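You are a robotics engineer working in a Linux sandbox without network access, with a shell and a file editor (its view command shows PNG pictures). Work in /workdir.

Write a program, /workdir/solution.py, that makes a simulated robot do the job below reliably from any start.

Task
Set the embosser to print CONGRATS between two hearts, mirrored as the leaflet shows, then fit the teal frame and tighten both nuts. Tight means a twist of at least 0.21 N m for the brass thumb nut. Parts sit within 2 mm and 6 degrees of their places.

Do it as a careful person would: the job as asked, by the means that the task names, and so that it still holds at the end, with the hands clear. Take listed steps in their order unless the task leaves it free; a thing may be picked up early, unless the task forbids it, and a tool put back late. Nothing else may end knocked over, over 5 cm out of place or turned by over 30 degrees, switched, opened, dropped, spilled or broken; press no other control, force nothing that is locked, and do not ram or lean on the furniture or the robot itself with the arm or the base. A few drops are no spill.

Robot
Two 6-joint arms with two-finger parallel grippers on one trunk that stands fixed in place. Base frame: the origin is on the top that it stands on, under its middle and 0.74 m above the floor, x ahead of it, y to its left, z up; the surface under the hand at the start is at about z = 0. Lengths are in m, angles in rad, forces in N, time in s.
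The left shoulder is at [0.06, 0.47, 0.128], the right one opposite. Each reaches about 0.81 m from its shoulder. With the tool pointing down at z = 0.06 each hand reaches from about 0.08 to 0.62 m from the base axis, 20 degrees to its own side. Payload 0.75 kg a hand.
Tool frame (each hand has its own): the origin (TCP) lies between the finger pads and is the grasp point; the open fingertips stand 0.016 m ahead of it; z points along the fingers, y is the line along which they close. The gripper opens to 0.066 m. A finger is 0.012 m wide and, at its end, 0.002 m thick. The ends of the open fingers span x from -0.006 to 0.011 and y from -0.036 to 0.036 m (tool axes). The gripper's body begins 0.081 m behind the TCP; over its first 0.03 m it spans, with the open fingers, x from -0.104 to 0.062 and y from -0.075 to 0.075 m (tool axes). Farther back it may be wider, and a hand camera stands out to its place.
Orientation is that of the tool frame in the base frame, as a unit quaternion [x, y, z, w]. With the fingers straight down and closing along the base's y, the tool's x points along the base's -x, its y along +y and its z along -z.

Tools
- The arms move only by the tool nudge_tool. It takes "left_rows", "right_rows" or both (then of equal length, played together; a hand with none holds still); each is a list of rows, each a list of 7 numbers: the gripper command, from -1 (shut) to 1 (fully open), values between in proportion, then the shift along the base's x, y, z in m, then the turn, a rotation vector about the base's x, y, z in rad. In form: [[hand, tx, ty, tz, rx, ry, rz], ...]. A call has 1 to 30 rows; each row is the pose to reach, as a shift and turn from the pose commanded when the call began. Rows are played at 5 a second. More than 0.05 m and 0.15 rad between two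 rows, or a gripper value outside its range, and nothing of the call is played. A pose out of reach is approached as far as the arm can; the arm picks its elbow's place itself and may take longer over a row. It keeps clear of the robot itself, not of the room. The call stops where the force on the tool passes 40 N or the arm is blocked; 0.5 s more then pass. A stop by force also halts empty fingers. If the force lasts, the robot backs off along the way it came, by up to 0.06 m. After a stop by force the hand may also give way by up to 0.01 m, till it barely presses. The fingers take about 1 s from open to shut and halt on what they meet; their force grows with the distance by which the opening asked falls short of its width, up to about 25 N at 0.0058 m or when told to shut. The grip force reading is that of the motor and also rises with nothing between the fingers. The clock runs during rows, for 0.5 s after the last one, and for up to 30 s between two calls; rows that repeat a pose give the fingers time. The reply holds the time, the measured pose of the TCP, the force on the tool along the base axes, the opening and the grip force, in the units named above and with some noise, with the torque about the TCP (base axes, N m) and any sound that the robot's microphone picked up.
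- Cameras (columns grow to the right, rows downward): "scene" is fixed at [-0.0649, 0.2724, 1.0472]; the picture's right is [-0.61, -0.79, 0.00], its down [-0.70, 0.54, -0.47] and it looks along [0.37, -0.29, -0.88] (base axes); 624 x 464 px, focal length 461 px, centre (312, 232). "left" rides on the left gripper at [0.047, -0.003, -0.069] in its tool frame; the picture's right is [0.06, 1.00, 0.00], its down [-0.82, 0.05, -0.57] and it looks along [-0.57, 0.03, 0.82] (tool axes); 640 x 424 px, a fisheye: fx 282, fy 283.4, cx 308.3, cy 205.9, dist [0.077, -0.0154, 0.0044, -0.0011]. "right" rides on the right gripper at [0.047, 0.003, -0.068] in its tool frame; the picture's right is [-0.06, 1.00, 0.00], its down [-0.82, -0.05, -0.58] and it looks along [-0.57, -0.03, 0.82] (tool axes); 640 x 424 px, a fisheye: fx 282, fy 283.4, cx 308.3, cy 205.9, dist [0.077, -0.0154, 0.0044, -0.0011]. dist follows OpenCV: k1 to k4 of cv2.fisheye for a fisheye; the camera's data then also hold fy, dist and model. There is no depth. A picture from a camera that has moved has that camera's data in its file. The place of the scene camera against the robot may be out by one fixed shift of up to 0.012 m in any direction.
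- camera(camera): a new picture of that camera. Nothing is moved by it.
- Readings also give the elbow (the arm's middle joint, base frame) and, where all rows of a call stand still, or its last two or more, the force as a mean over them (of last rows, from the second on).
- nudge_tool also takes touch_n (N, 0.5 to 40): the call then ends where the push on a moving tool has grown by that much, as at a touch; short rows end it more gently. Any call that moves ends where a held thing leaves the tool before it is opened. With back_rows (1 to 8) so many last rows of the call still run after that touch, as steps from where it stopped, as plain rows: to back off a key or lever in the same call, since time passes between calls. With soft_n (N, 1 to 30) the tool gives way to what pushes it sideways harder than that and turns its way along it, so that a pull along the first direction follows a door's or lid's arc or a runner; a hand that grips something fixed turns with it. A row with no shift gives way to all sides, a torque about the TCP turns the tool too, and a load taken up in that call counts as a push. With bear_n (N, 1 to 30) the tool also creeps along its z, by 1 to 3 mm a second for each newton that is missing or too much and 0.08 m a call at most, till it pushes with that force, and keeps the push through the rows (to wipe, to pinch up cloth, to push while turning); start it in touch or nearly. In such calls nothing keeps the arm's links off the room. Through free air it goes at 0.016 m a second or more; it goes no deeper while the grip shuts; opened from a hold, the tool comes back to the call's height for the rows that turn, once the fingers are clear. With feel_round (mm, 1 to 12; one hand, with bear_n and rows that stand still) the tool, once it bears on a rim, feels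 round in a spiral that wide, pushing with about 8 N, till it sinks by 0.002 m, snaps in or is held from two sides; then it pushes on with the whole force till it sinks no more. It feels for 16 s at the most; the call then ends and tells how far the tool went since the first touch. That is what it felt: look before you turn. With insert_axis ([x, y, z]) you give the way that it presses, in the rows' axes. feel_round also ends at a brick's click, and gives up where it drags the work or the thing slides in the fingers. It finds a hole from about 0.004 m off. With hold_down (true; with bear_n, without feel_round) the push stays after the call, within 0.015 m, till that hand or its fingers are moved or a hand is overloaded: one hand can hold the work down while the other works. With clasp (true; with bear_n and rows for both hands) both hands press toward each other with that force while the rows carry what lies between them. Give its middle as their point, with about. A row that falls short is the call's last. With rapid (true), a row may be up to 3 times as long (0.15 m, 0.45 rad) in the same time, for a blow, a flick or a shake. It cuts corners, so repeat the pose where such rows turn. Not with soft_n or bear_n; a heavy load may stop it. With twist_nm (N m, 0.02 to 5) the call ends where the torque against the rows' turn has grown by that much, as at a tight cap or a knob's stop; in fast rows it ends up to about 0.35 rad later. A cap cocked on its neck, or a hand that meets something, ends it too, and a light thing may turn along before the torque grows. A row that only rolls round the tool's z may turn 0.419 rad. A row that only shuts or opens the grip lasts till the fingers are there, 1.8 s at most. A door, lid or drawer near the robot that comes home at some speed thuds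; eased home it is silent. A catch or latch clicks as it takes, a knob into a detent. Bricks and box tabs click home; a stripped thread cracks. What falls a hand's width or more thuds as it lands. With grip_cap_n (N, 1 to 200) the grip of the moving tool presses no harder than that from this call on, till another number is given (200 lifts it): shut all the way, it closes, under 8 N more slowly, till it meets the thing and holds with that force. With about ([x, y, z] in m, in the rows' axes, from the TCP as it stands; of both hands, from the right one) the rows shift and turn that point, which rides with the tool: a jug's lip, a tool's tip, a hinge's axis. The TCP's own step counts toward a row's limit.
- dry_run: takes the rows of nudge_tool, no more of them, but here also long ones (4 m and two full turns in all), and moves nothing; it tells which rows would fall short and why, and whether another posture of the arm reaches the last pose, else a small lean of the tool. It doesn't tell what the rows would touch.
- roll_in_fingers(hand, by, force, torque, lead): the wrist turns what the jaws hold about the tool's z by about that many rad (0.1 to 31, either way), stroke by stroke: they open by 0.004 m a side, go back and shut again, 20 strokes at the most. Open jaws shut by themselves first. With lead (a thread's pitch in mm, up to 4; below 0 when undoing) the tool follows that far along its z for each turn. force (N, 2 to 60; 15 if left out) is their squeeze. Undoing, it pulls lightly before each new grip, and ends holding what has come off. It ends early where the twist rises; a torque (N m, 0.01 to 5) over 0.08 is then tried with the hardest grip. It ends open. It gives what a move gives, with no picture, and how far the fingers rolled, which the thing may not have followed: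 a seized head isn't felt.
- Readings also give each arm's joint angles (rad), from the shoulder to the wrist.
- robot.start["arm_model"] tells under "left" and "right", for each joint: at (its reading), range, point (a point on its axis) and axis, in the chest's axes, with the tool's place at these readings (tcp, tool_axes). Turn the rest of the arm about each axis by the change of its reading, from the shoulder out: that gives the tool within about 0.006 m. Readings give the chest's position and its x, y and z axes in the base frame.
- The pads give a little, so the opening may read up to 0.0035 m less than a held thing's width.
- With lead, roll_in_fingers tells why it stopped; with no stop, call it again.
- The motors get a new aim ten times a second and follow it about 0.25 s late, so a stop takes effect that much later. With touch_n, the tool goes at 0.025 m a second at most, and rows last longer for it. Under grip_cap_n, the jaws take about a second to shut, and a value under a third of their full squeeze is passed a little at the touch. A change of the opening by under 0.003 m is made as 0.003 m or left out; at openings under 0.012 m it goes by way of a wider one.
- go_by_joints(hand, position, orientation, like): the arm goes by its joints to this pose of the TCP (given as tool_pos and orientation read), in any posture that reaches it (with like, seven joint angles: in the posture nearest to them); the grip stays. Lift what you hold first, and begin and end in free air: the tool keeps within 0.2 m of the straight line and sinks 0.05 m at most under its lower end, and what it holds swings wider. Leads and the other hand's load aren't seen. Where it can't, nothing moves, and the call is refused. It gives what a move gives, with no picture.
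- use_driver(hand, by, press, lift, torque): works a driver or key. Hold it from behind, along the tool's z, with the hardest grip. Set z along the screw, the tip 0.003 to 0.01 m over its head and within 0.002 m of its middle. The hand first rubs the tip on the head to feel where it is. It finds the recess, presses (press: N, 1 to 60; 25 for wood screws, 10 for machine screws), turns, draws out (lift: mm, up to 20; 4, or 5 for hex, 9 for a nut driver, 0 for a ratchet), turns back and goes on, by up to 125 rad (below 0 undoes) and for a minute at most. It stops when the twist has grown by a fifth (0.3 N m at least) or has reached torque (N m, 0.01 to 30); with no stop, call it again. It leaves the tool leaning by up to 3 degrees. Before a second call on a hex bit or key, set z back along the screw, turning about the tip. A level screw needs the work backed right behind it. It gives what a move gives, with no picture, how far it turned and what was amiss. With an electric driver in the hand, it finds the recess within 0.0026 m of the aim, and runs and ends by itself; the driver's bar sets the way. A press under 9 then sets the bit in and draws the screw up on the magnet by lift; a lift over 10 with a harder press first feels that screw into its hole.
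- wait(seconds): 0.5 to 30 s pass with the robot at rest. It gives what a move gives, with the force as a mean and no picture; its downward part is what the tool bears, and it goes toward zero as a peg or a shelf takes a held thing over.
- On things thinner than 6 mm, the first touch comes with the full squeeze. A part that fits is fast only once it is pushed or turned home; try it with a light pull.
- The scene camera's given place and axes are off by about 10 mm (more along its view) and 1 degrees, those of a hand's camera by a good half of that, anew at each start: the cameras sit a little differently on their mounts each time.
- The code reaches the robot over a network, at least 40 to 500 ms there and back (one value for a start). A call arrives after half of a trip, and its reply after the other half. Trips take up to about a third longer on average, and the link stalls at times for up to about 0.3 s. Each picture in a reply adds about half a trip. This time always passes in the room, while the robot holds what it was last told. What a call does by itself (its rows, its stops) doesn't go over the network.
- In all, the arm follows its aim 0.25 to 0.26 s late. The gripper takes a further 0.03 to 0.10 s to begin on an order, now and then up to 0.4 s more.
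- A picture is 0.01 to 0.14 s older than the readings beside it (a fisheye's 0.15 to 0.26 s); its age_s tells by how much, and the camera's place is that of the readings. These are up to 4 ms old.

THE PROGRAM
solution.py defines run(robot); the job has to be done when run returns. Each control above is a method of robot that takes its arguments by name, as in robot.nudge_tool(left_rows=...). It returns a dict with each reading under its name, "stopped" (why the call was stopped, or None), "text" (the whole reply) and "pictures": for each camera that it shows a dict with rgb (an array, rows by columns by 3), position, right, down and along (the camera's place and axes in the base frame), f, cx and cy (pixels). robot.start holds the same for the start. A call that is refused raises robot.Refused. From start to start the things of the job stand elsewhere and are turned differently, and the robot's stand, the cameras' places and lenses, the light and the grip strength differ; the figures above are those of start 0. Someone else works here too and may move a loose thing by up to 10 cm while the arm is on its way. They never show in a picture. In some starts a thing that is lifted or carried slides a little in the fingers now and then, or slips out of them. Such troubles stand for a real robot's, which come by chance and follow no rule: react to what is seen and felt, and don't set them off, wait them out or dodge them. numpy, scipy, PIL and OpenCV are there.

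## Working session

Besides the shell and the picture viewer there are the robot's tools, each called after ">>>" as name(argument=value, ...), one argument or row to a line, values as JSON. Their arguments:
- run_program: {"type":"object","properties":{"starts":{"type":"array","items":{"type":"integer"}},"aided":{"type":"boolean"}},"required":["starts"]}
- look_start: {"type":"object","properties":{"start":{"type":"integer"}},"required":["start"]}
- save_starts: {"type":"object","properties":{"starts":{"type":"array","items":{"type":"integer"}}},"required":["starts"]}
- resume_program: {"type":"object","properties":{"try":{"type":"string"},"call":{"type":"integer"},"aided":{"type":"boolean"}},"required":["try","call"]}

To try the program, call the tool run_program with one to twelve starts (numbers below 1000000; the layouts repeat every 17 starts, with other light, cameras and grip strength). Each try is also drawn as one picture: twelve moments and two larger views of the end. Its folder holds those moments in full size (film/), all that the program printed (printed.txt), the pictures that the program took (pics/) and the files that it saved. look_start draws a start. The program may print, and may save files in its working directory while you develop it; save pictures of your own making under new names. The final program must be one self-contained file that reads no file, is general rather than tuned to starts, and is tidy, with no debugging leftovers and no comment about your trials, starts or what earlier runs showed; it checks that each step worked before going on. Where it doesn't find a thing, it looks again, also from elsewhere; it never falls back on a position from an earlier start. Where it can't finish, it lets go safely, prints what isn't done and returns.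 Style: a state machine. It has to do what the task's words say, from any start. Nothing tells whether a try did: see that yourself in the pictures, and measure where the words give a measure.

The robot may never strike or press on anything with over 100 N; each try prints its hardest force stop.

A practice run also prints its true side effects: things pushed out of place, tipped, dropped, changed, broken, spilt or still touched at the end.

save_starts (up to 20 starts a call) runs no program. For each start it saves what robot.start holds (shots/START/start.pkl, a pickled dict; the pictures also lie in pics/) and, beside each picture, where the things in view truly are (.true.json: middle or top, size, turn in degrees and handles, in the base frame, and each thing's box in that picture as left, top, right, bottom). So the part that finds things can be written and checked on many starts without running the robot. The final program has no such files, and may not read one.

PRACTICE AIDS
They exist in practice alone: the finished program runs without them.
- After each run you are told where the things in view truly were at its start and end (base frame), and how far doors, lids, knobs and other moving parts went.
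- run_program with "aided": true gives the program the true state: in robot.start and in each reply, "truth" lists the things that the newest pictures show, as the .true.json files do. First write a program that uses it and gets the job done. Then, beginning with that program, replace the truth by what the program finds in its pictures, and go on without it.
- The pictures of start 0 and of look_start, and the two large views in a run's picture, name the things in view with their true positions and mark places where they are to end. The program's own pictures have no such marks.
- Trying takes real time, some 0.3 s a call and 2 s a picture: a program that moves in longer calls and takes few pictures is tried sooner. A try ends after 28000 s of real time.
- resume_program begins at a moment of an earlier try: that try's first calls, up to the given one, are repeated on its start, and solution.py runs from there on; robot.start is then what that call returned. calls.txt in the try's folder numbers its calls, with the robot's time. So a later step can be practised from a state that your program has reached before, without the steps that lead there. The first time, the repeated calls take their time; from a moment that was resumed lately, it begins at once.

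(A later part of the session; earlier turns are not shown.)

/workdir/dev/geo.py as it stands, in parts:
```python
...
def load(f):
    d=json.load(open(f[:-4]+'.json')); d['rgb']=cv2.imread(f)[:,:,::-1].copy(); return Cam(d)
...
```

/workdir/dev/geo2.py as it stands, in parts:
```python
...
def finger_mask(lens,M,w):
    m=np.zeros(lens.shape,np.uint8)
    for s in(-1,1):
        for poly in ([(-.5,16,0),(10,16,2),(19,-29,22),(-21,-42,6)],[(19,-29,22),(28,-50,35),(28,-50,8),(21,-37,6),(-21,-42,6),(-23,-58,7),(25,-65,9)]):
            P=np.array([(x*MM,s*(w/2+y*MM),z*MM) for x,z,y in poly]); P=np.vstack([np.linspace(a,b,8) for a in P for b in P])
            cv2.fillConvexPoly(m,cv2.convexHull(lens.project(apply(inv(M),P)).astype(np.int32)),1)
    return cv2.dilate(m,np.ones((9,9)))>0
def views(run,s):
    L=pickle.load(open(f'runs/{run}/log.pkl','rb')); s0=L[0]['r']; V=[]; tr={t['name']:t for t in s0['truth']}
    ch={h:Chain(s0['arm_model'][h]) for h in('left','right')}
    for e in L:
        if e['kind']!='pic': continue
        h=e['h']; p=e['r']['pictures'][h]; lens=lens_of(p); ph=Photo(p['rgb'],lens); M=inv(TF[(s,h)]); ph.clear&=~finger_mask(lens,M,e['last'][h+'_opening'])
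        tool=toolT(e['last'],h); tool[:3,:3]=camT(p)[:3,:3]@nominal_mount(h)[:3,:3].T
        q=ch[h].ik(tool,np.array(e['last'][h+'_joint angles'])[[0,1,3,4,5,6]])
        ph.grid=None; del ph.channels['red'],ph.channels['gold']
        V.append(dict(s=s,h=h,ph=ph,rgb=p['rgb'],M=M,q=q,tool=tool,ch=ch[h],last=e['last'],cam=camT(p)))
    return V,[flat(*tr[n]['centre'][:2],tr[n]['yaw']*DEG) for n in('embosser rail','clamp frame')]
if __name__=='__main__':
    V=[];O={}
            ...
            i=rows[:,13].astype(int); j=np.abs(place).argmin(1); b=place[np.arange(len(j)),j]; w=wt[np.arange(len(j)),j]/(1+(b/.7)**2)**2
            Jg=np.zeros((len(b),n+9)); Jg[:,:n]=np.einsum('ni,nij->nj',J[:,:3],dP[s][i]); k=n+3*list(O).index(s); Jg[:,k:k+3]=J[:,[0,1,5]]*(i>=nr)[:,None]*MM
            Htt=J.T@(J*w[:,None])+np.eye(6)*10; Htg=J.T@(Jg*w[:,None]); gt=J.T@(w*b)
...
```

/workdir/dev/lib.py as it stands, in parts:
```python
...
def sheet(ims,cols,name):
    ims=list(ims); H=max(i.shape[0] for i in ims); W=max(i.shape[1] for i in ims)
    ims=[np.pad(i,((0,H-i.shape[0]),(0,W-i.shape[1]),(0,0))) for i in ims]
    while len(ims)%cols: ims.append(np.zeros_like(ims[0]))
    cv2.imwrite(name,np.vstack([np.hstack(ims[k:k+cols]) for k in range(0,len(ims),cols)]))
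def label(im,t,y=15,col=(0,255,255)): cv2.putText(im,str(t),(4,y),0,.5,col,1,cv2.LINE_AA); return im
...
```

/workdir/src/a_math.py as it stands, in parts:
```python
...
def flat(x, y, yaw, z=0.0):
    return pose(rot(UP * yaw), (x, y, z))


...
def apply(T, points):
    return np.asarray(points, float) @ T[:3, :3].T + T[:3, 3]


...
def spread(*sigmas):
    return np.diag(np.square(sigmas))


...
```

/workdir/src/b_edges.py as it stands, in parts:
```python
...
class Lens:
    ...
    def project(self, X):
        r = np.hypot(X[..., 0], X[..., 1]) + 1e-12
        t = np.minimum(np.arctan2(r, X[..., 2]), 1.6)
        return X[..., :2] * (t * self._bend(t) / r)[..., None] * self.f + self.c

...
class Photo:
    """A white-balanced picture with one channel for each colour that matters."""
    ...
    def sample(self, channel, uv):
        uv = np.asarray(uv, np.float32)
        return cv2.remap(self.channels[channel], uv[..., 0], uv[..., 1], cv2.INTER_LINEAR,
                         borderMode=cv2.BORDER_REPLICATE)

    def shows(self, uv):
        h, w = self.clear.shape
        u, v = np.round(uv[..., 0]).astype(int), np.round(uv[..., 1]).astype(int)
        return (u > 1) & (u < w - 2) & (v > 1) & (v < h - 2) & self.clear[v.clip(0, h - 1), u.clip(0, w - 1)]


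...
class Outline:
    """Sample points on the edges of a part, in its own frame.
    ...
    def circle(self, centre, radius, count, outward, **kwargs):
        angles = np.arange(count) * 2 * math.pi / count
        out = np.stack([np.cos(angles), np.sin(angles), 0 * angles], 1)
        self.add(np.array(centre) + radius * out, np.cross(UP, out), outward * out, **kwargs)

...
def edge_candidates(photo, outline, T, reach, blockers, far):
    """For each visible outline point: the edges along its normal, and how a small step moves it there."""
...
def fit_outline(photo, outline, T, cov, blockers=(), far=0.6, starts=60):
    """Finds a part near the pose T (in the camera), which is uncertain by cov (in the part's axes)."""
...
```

View /workdir/dev/a.png

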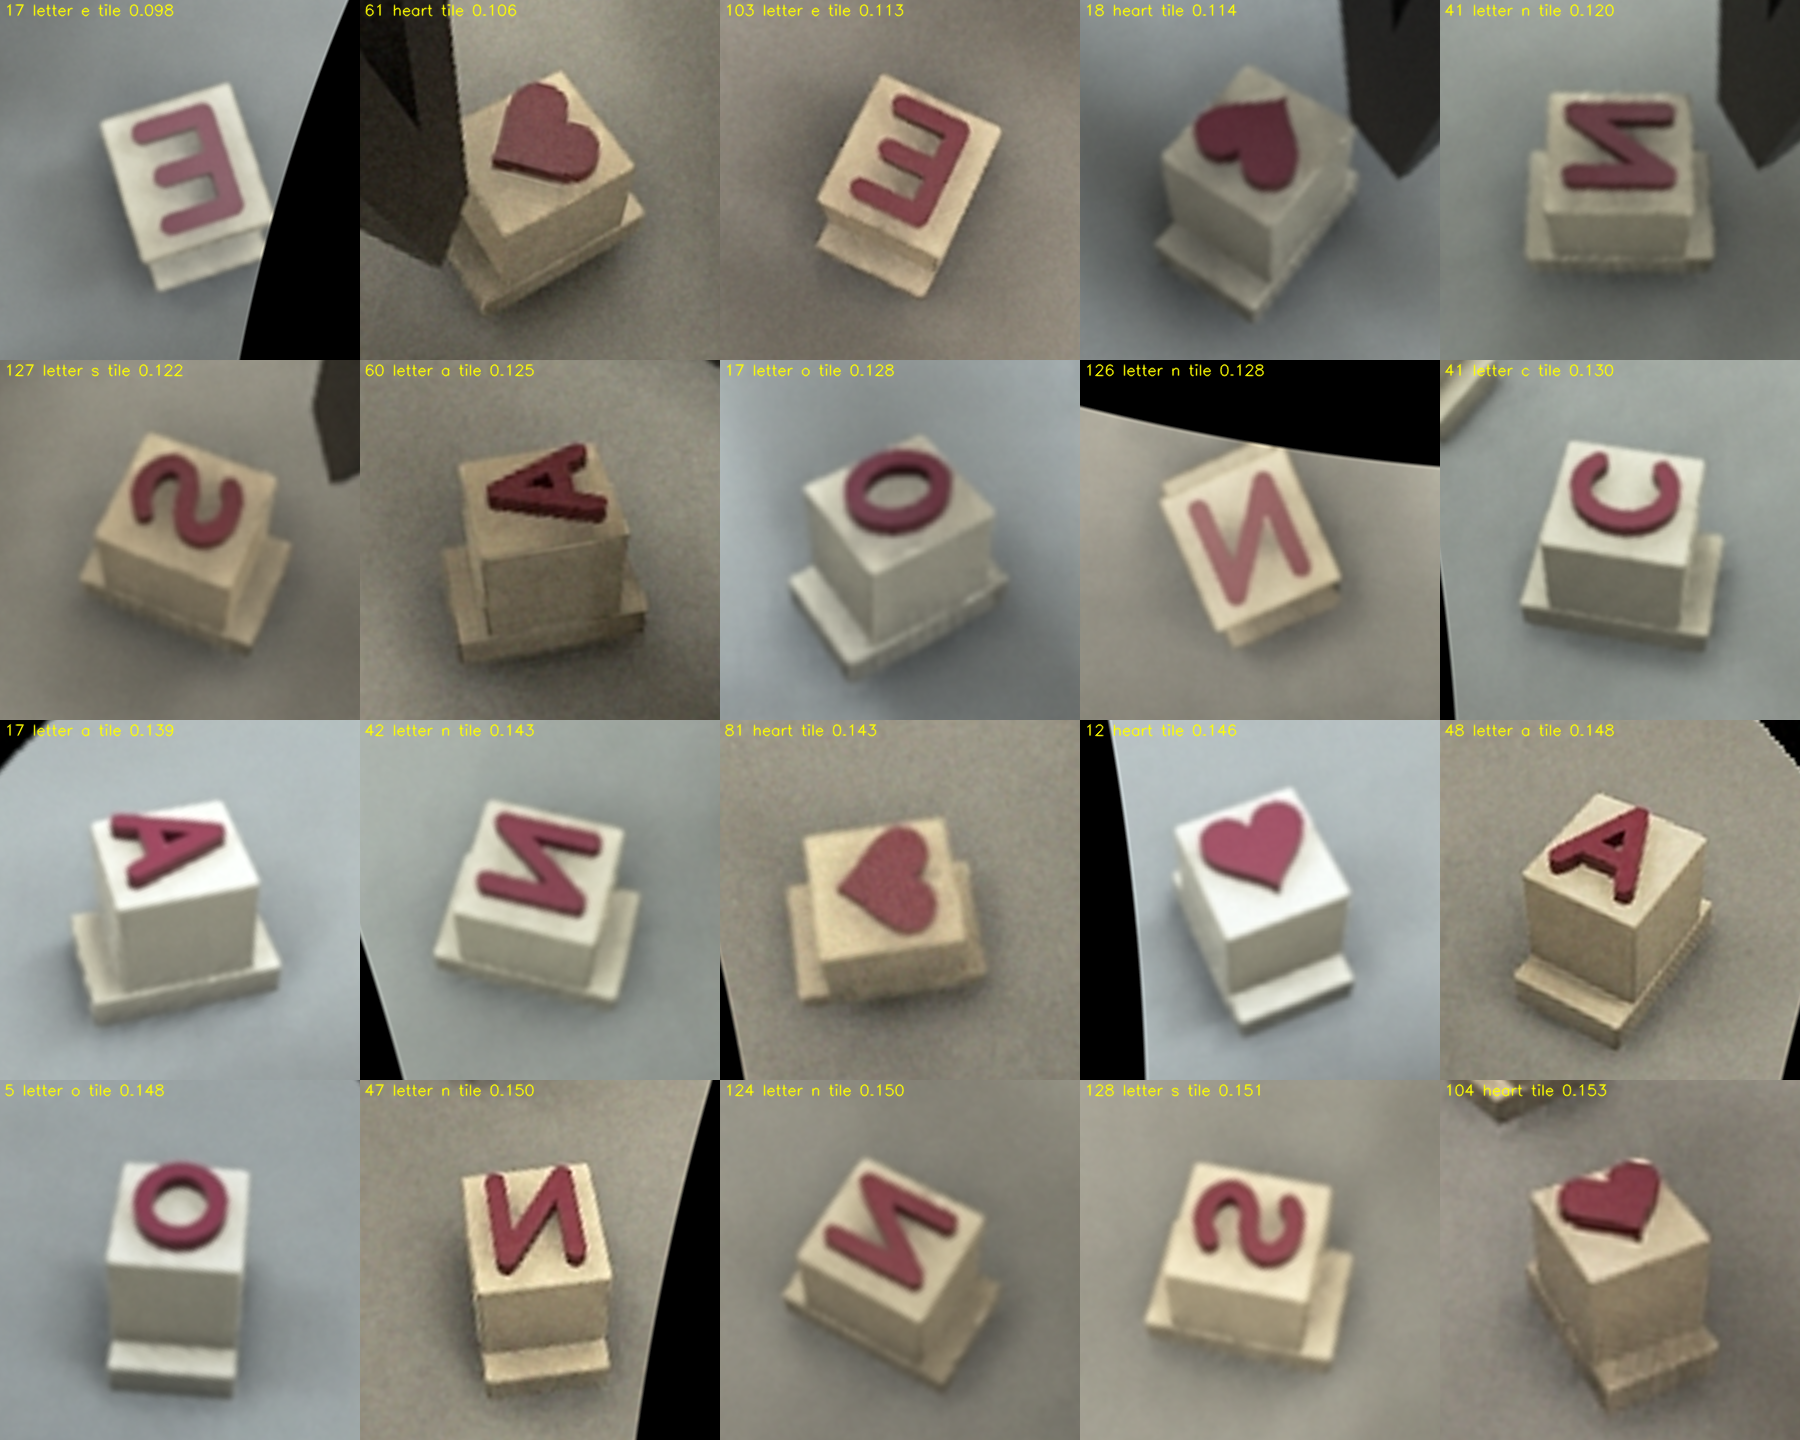

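View /workdir/dev/b.png

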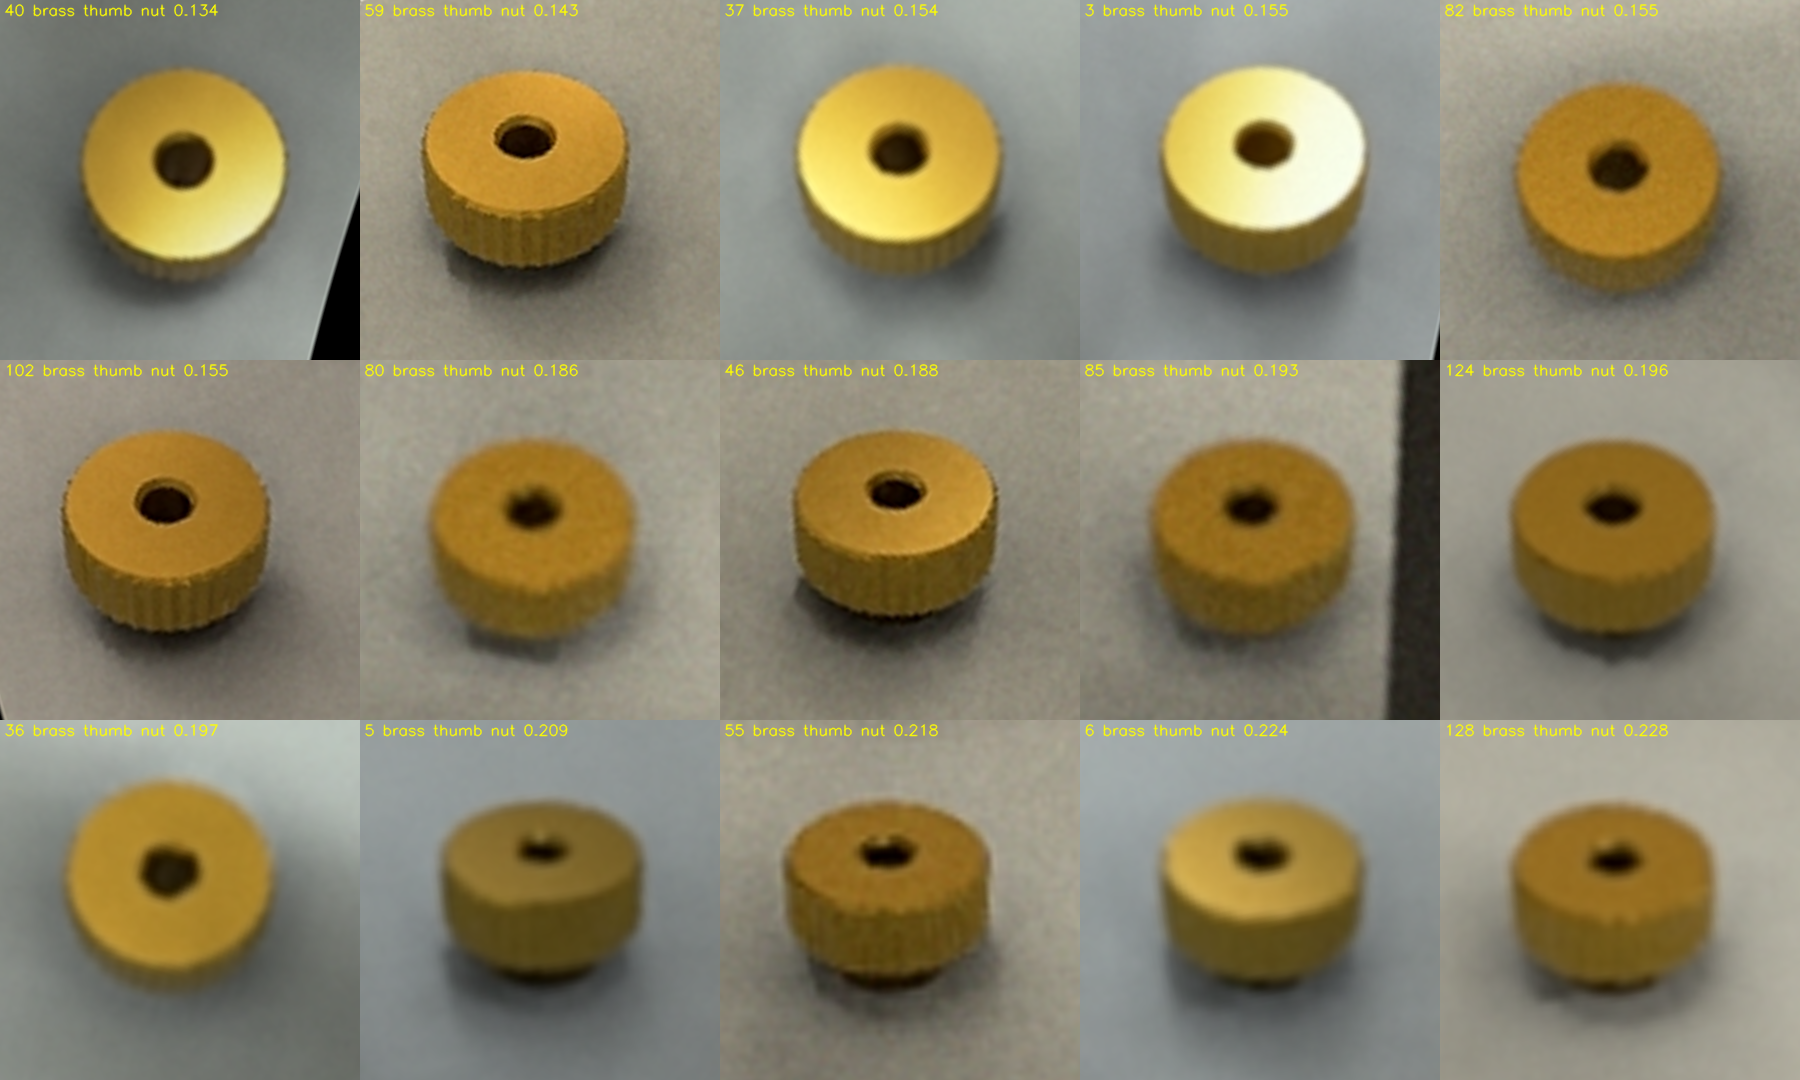

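```bash
cd /workdir; cat > dev/tile1.py <<'E'
exec(open('/workdir/dev/load_views.py').read())
P=dict(bx=8.5,by=9.5,bz=24.3,fx=9.,fy=13.5,fz=4.,f0=0.)
def tile(P):
    g={k:v*MM for k,v in P.items()}; bx,by,bz,fx,fy,fz,f0=[g[k] for k in P]
    o=Outline([((-bx,-by,0),(bx,by,bz)),((-fx,-fy,0),(fx,fy,fz)),((-.006,-.007,bz),(.006,.007,.026))])
    def ln(p,q,n,*ar,**k):
        p,q=np.array(p),np.array(q); o.add(p+np.linspace(.15,.85,n)[:,None]*(q-p),q-p,*ar,**k)
    for s in(-1,1):
        ln((-bx,s*by,bz),(bx,s*by,bz),7);ln((s*bx,-by,bz),(s*bx,by,bz),7)
        ln((-fx,s*fy,fz),(fx,s*fy,fz),6); ln((-fx,s*fy,f0),(fx,s*fy,f0),6); ln((s*fx,-fy,f0),(s*fx,fy,f0),8)
        ln((-bx,s*by,fz),(bx,s*by,fz),5)
        for t in(-1,1): ln((s*bx,t*by,fz),(s*bx,t*by,bz),6); ln((s*fx,t*by,fz),(s*fx,t*fy,fz),2)
    return o
C=[]
for i,v in enumerate(V):
    if not v['ok'] or i%43 in range(19,35): continue
    ph=Photo(v['rgb'],v['lens']); ph.clear&=~finger_mask(v['lens'],v['M'],v['last'][v['h']+'_opening']); v['ph']=ph
    for t in TR[v['s']]:
        if 'tile' in t['name']:
            X=apply(inv(v['C']),t['centre']); uv=v['lens'].project(X)
            if np.linalg.norm(X)<.24 and ph.shows(uv+np.array([[12,12],[-12,12],[12,-12],[-12,-12]])).all(): C.append(dict(v=v,t=t,T=inv(v['C'])@flat(*t['centre'][:2],t['yaw']*DEG,-.001),d=np.linalg.norm(X)))
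keys=list(P); n=len(keys)
for it in range(5):
    o=tile(P); dP=np.stack([(tile({**P,k:P[k]+.01}).rows[:,:3]-o.rows[:,:3])/.01 for k in keys],-1); o.rows[:,13]=np.arange(len(o.rows)); Hs=np.zeros((n,n)); gs=np.zeros(n); zs=[]
    for c in C:
        cov=spread(.0015,.0015,.001,.003,.003,.03) if it==0 else spread(.0005,.0005,.0005,.002,.002,.02)
        f=c['fit']=fit_outline(c['v']['ph'],o,c['T'],cov,starts=30)
        if not f or f.share<.55: continue
        c['T']=f.T; zs.append((c['v']['C']@f.T)[2,3])
        if c['d']>.19: continue
        rows,J,place,wt=edge_candidates(c['v']['ph'],o,f.T,2,(),1); i=rows[:,13].astype(int); j=np.abs(place).argmin(1); b=place[np.arange(len(j)),j]; w=wt[np.arange(len(j)),j]/(1+(b/.7)**2)**2
        Jg=np.einsum('ni,nij->nj',J[:,:3],dP[i]); Htt=J.T@(J*w[:,None])+np.linalg.inv(spread(.002,.002,.001,.002,.002,.03))*.1; Htg=J.T@(Jg*w[:,None]); gt=J.T@(w*b)
        Hs+=Jg.T@(Jg*w[:,None])-Htg.T@np.linalg.solve(Htt,Htg); gs+=Jg.T@(w*b)-Htg.T@np.linalg.solve(Htt,gt)
    x=np.linalg.solve(Hs+np.eye(n)*.5,gs)*1.2; x[-1]=x[-1]; P={k:P[k]+x[i] for i,k in enumerate(keys)}
    print(len(C),len(zs),np.median(zs),{k:round(float(a),2) for k,a in P.items()})
# letter templates
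g=np.linspace(-.011,.011,220); acc={}
for c in C:
    f=c['fit']
    if not f or f.share<.6: continue
    eye=inv(f.T)[:3,3]; w=(eye[2]/np.linalg.norm(eye))**6/c['d']**3
    Pt=np.stack([*np.meshgrid(g,-g),np.full((220,220),P['bz']*MM+.0013)],-1); im=c['v']['ph'].sample('red',c['v']['lens'].project(apply(f.T,Pt)))
    im=(im-np.percentile(im,20))/(np.percentile(im,93)-np.percentile(im,20)); a=acc.setdefault(c['t']['name'],[0,0]); a[0]+=w*im; a[1]+=w
T={k:a[0]/a[1] for k,a in acc.items()}; pickle.dump(T,open('dev/letters.pkl','wb')); ims=[]
for k,a in sorted(T.items()):
    im=cv2.cvtColor(cv2.resize((a*220).clip(0,255).astype(np.uint8),None,fx=2,fy=2),cv2.COLOR_GRAY2BGR)
    for j in range(20,440,40): im[j,::3]=(0,200,0) if j!=220 else (0,0,255); im[::3,j]=(0,200,0) if j!=220 else (0,0,255)
    ims.append(label(im,k))
sheet(ims,4,'dev/a.png')
E
time python3 dev/tile1.py
```

```text
117 112 -0.001293062637625797 {'bx': 8.61, 'by': 9.44, 'bz': 24.32, 'fx': 8.89, 'fy': 13.54, 'fz': 3.89, 'f0': 0.0}
117 113 -0.0013205284316701593 {'bx': 8.66, 'by': 9.4, 'bz': 24.33, 'fx': 8.81, 'fy': 13.6, 'fz': 3.77, 'f0': -0.0}
117 112 -0.0013883392185337143 {'bx': 8.68, 'by': 9.38, 'bz': 24.33, 'fx': 8.75, 'fy': 13.65, 'fz': 3.66, 'f0': 0.0}
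117 112 -0.001410021317280373 {'bx': 8.69, 'by': 9.37, 'bz': 24.32, 'fx': 8.72, 'fy': 13.68, 'fz': 3.56, 'f0': 0.01}
117 111 -0.0014480426976015703 {'bx': 8.7, 'by': 9.36, 'bz': 24.31, 'fx': 8.69, 'fy': 13.71, 'fz': 3.49, 'f0': 0.01}
real	0m14.957s
user	0m14.197s
sys	0m0.940s
```

View /workdir/dev/a.png

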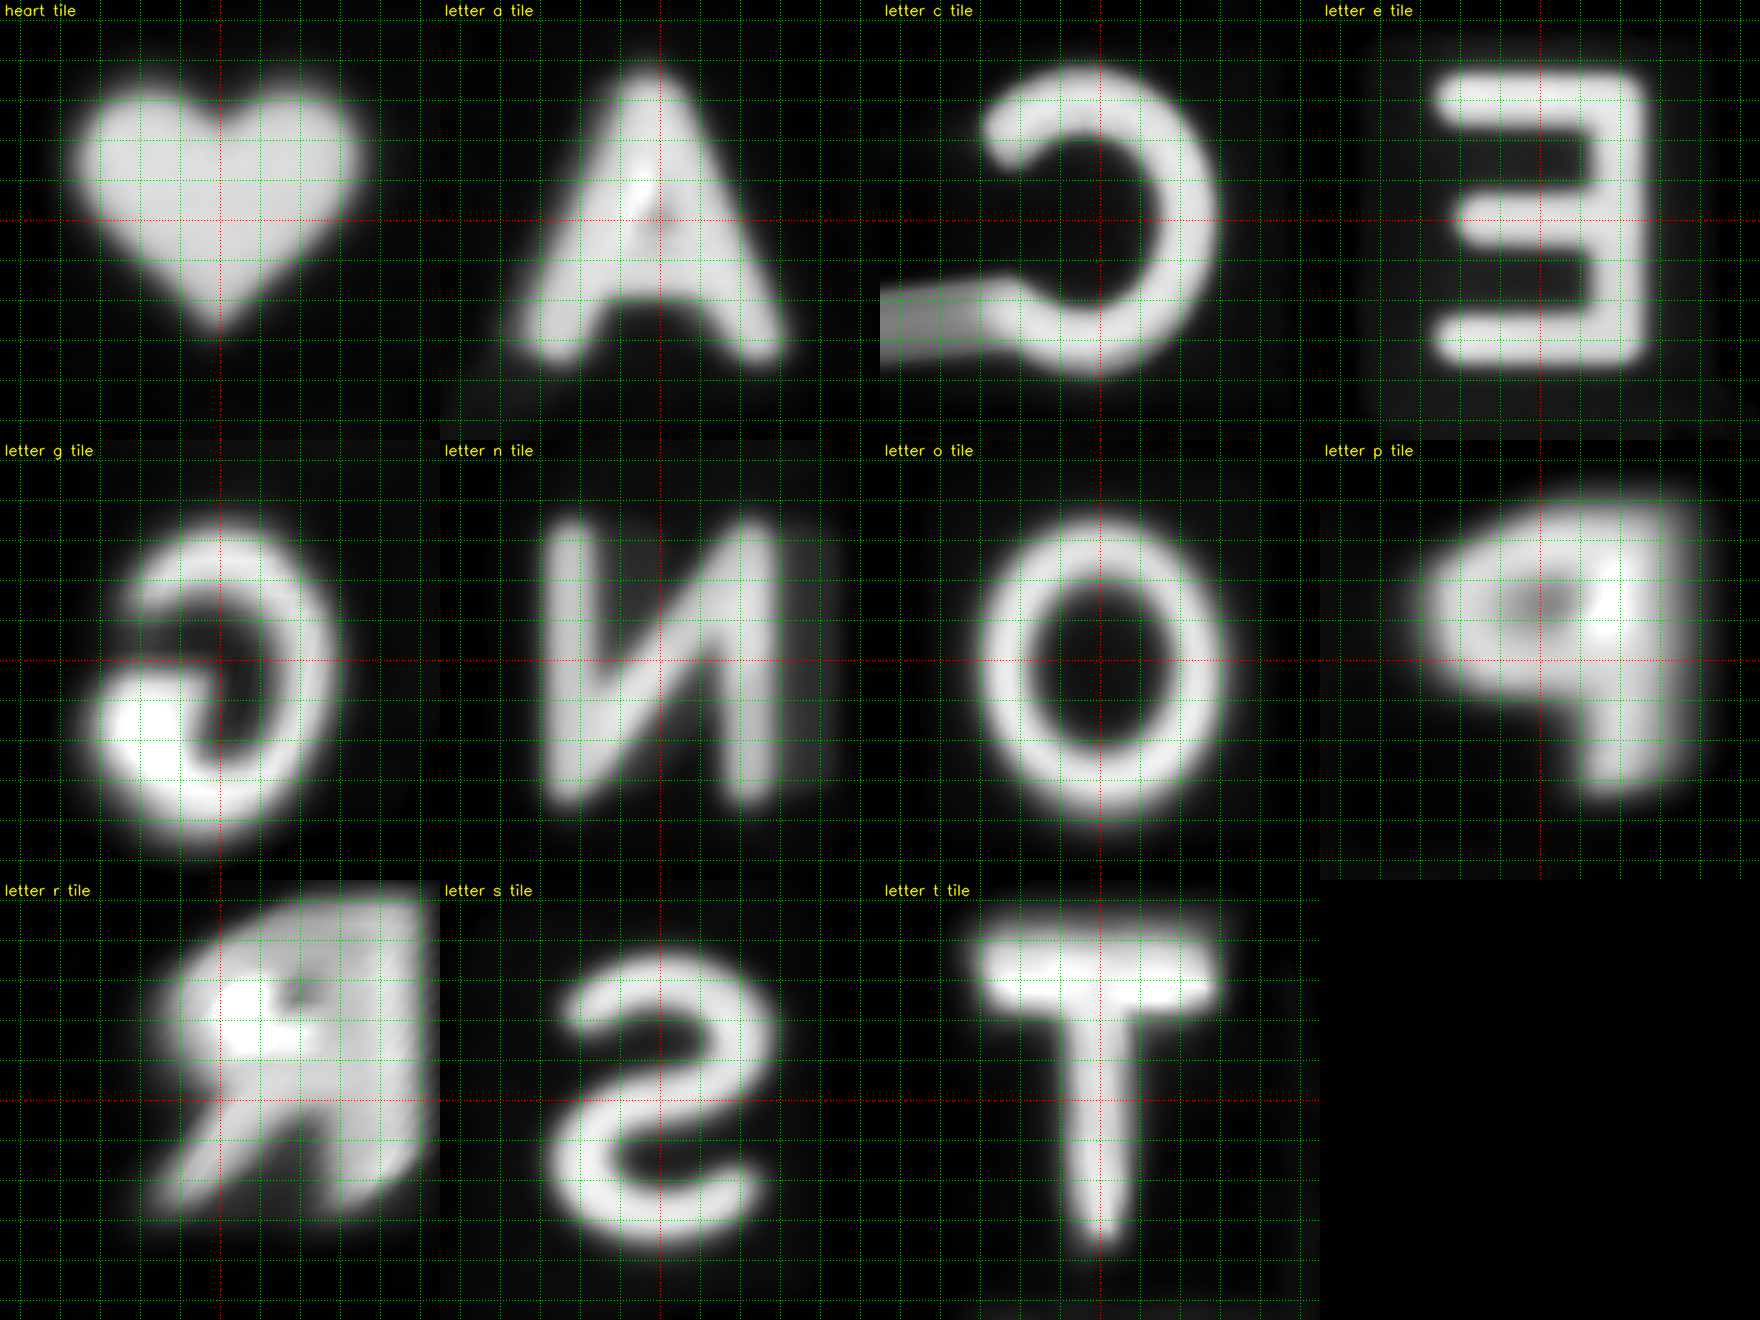

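```bash
cd /workdir; cat > dev/maps.py <<'E'
exec(open('/workdir/dev/lib.py').read())
def things(s):
    out=[]
    for f in sorted(glob.glob(f'/workdir/shots/{s}/pics/*.true.json')):
        for t in json.load(open(f))['things']:
            if not any(u['name']==t['name'] and np.linalg.norm(np.subtract(u.get('centre',u.get('top')),t.get('centre',t.get('top'))))<.01 for u in out): out.append(t)
    return out
if __name__=='__main__':
  ims=[]; names={}
  for s in range(17):
    im=np.full((380,600,3),255,np.uint8); P=lambda p:(int(300-p[1]*420),int(350-p[0]*420))
    for y in(.47,-.47): cv2.circle(im,P((.06,y)),int(.595*420),(200,200,200),1); cv2.circle(im,P((.06,y)),int(.06*420),(0,0,0),1)
    cv2.circle(im,P((0,0)),10,(0,0,0),1)
    for t in things(s):
        c=t.get('centre',t.get('top')); sz=t['size']; T=flat(c[0],c[1],t.get('yaw',0)*DEG)
        pts=apply(T,[(a*sz[0]/2,b*sz[1]/2,0) for a,b in((1,1),(1,-1),(-1,-1),(-1,1))]); n=t['name']
        col=(0,0,200) if 'tile' in n else (0,160,220) if 'thumb' in n else (0,0,0) if sz[2]>.06 else (150,150,0)
        cv2.polylines(im,[np.array([P(p) for p in pts])],True,col,1,cv2.LINE_AA)
        if 'tile' in n: cv2.putText(im,n[7].upper() if 'letter' in n else 'h',(P(c)[0]+6,P(c)[1]),0,.35,col,1)
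        elif sz[2]>.06: cv2.putText(im,f'{n[:14]} {sz[2]}',(P(c)[0]-40,P(c)[1]),0,.35,col,1)
        names.setdefault(n,[]).append((s,np.round(c,3).tolist(),sz,t.get('yaw')))
    ims.append(label(im,s,col=(0,0,0)))
  sheet(ims[:9],3,'dev/a.png'); sheet(ims[9:],3,'dev/b.png')
  for n,v in names.items():
    if 'tile' not in n and 'thumb' not in n: print(n,len(v),v[0][2],[(a[0],a[1][:2],a[3]) for a in v] if v[0][2][2]>.06 or 'frame' in n else '')
E
python3 dev/maps.py
```

```text
embosser rail 17 [0.324, 0.056, 0.042] 
clamp frame 17 [0.32, 0.044, 0.01] [(0, [0.4, -0.142], -88.0), (1, [0.387, -0.123], -88.0), (2, [0.493, -0.195], -90.0), (3, [0.5, -0.161], -93.0), (4, [0.393, -0.145], -90.0), (5, [0.455, -0.178], -91.0), (6, [0.49, -0.124], -88.0), (7, [0.443, -0.195], -90.0), (8, [0.394, -0.143], -92.0), (9, [0.4, -0.19], -91.0), (10, [0.449, -0.186], -90.0), (11, [0.477, -0.122], -96.0), (12, [0.443, -0.145], -90.0), (13, [0.393, -0.145], -90.0), (14, [0.398, -0.163], -88.0), (15, [0.399, -0.279], -90.0), (16, [0.49, -0.159], -83.0)]
paper crimper leaflet 5 [0.42, 0.193, 0.265] [(0, [0.539, 0.475], -90.0), (4, [0.539, 0.475], -90.0), (8, [0.539, 0.475], -90.0), (9, [0.539, 0.425], -90.0), (15, [0.539, 0.375], -90.0)]
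hand wheel 7 [0.052, 0.052, 0.027] 
spacer sleeve 7 [0.018, 0.018, 0.08] [(1, [0.379, 0.234], -90.0), (2, [0.479, 0.184], -90.0), (3, [0.479, 0.234], -90.0), (6, [0.479, 0.234], -90.0), (11, [0.479, 0.234], -90.0), (13, [0.379, 0.234], -90.0), (14, [0.379, 0.234], -90.0)]
brass bush 6 [0.021, 0.021, 0.016] 
idle roller 4 [0.03, 0.03, 0.11] [(5, [0.429, 0.604], -90.0), (7, [0.429, 0.604], -90.0), (10, [0.429, 0.604], -90.0), (15, [0.379, 0.554], -90.0)]
```

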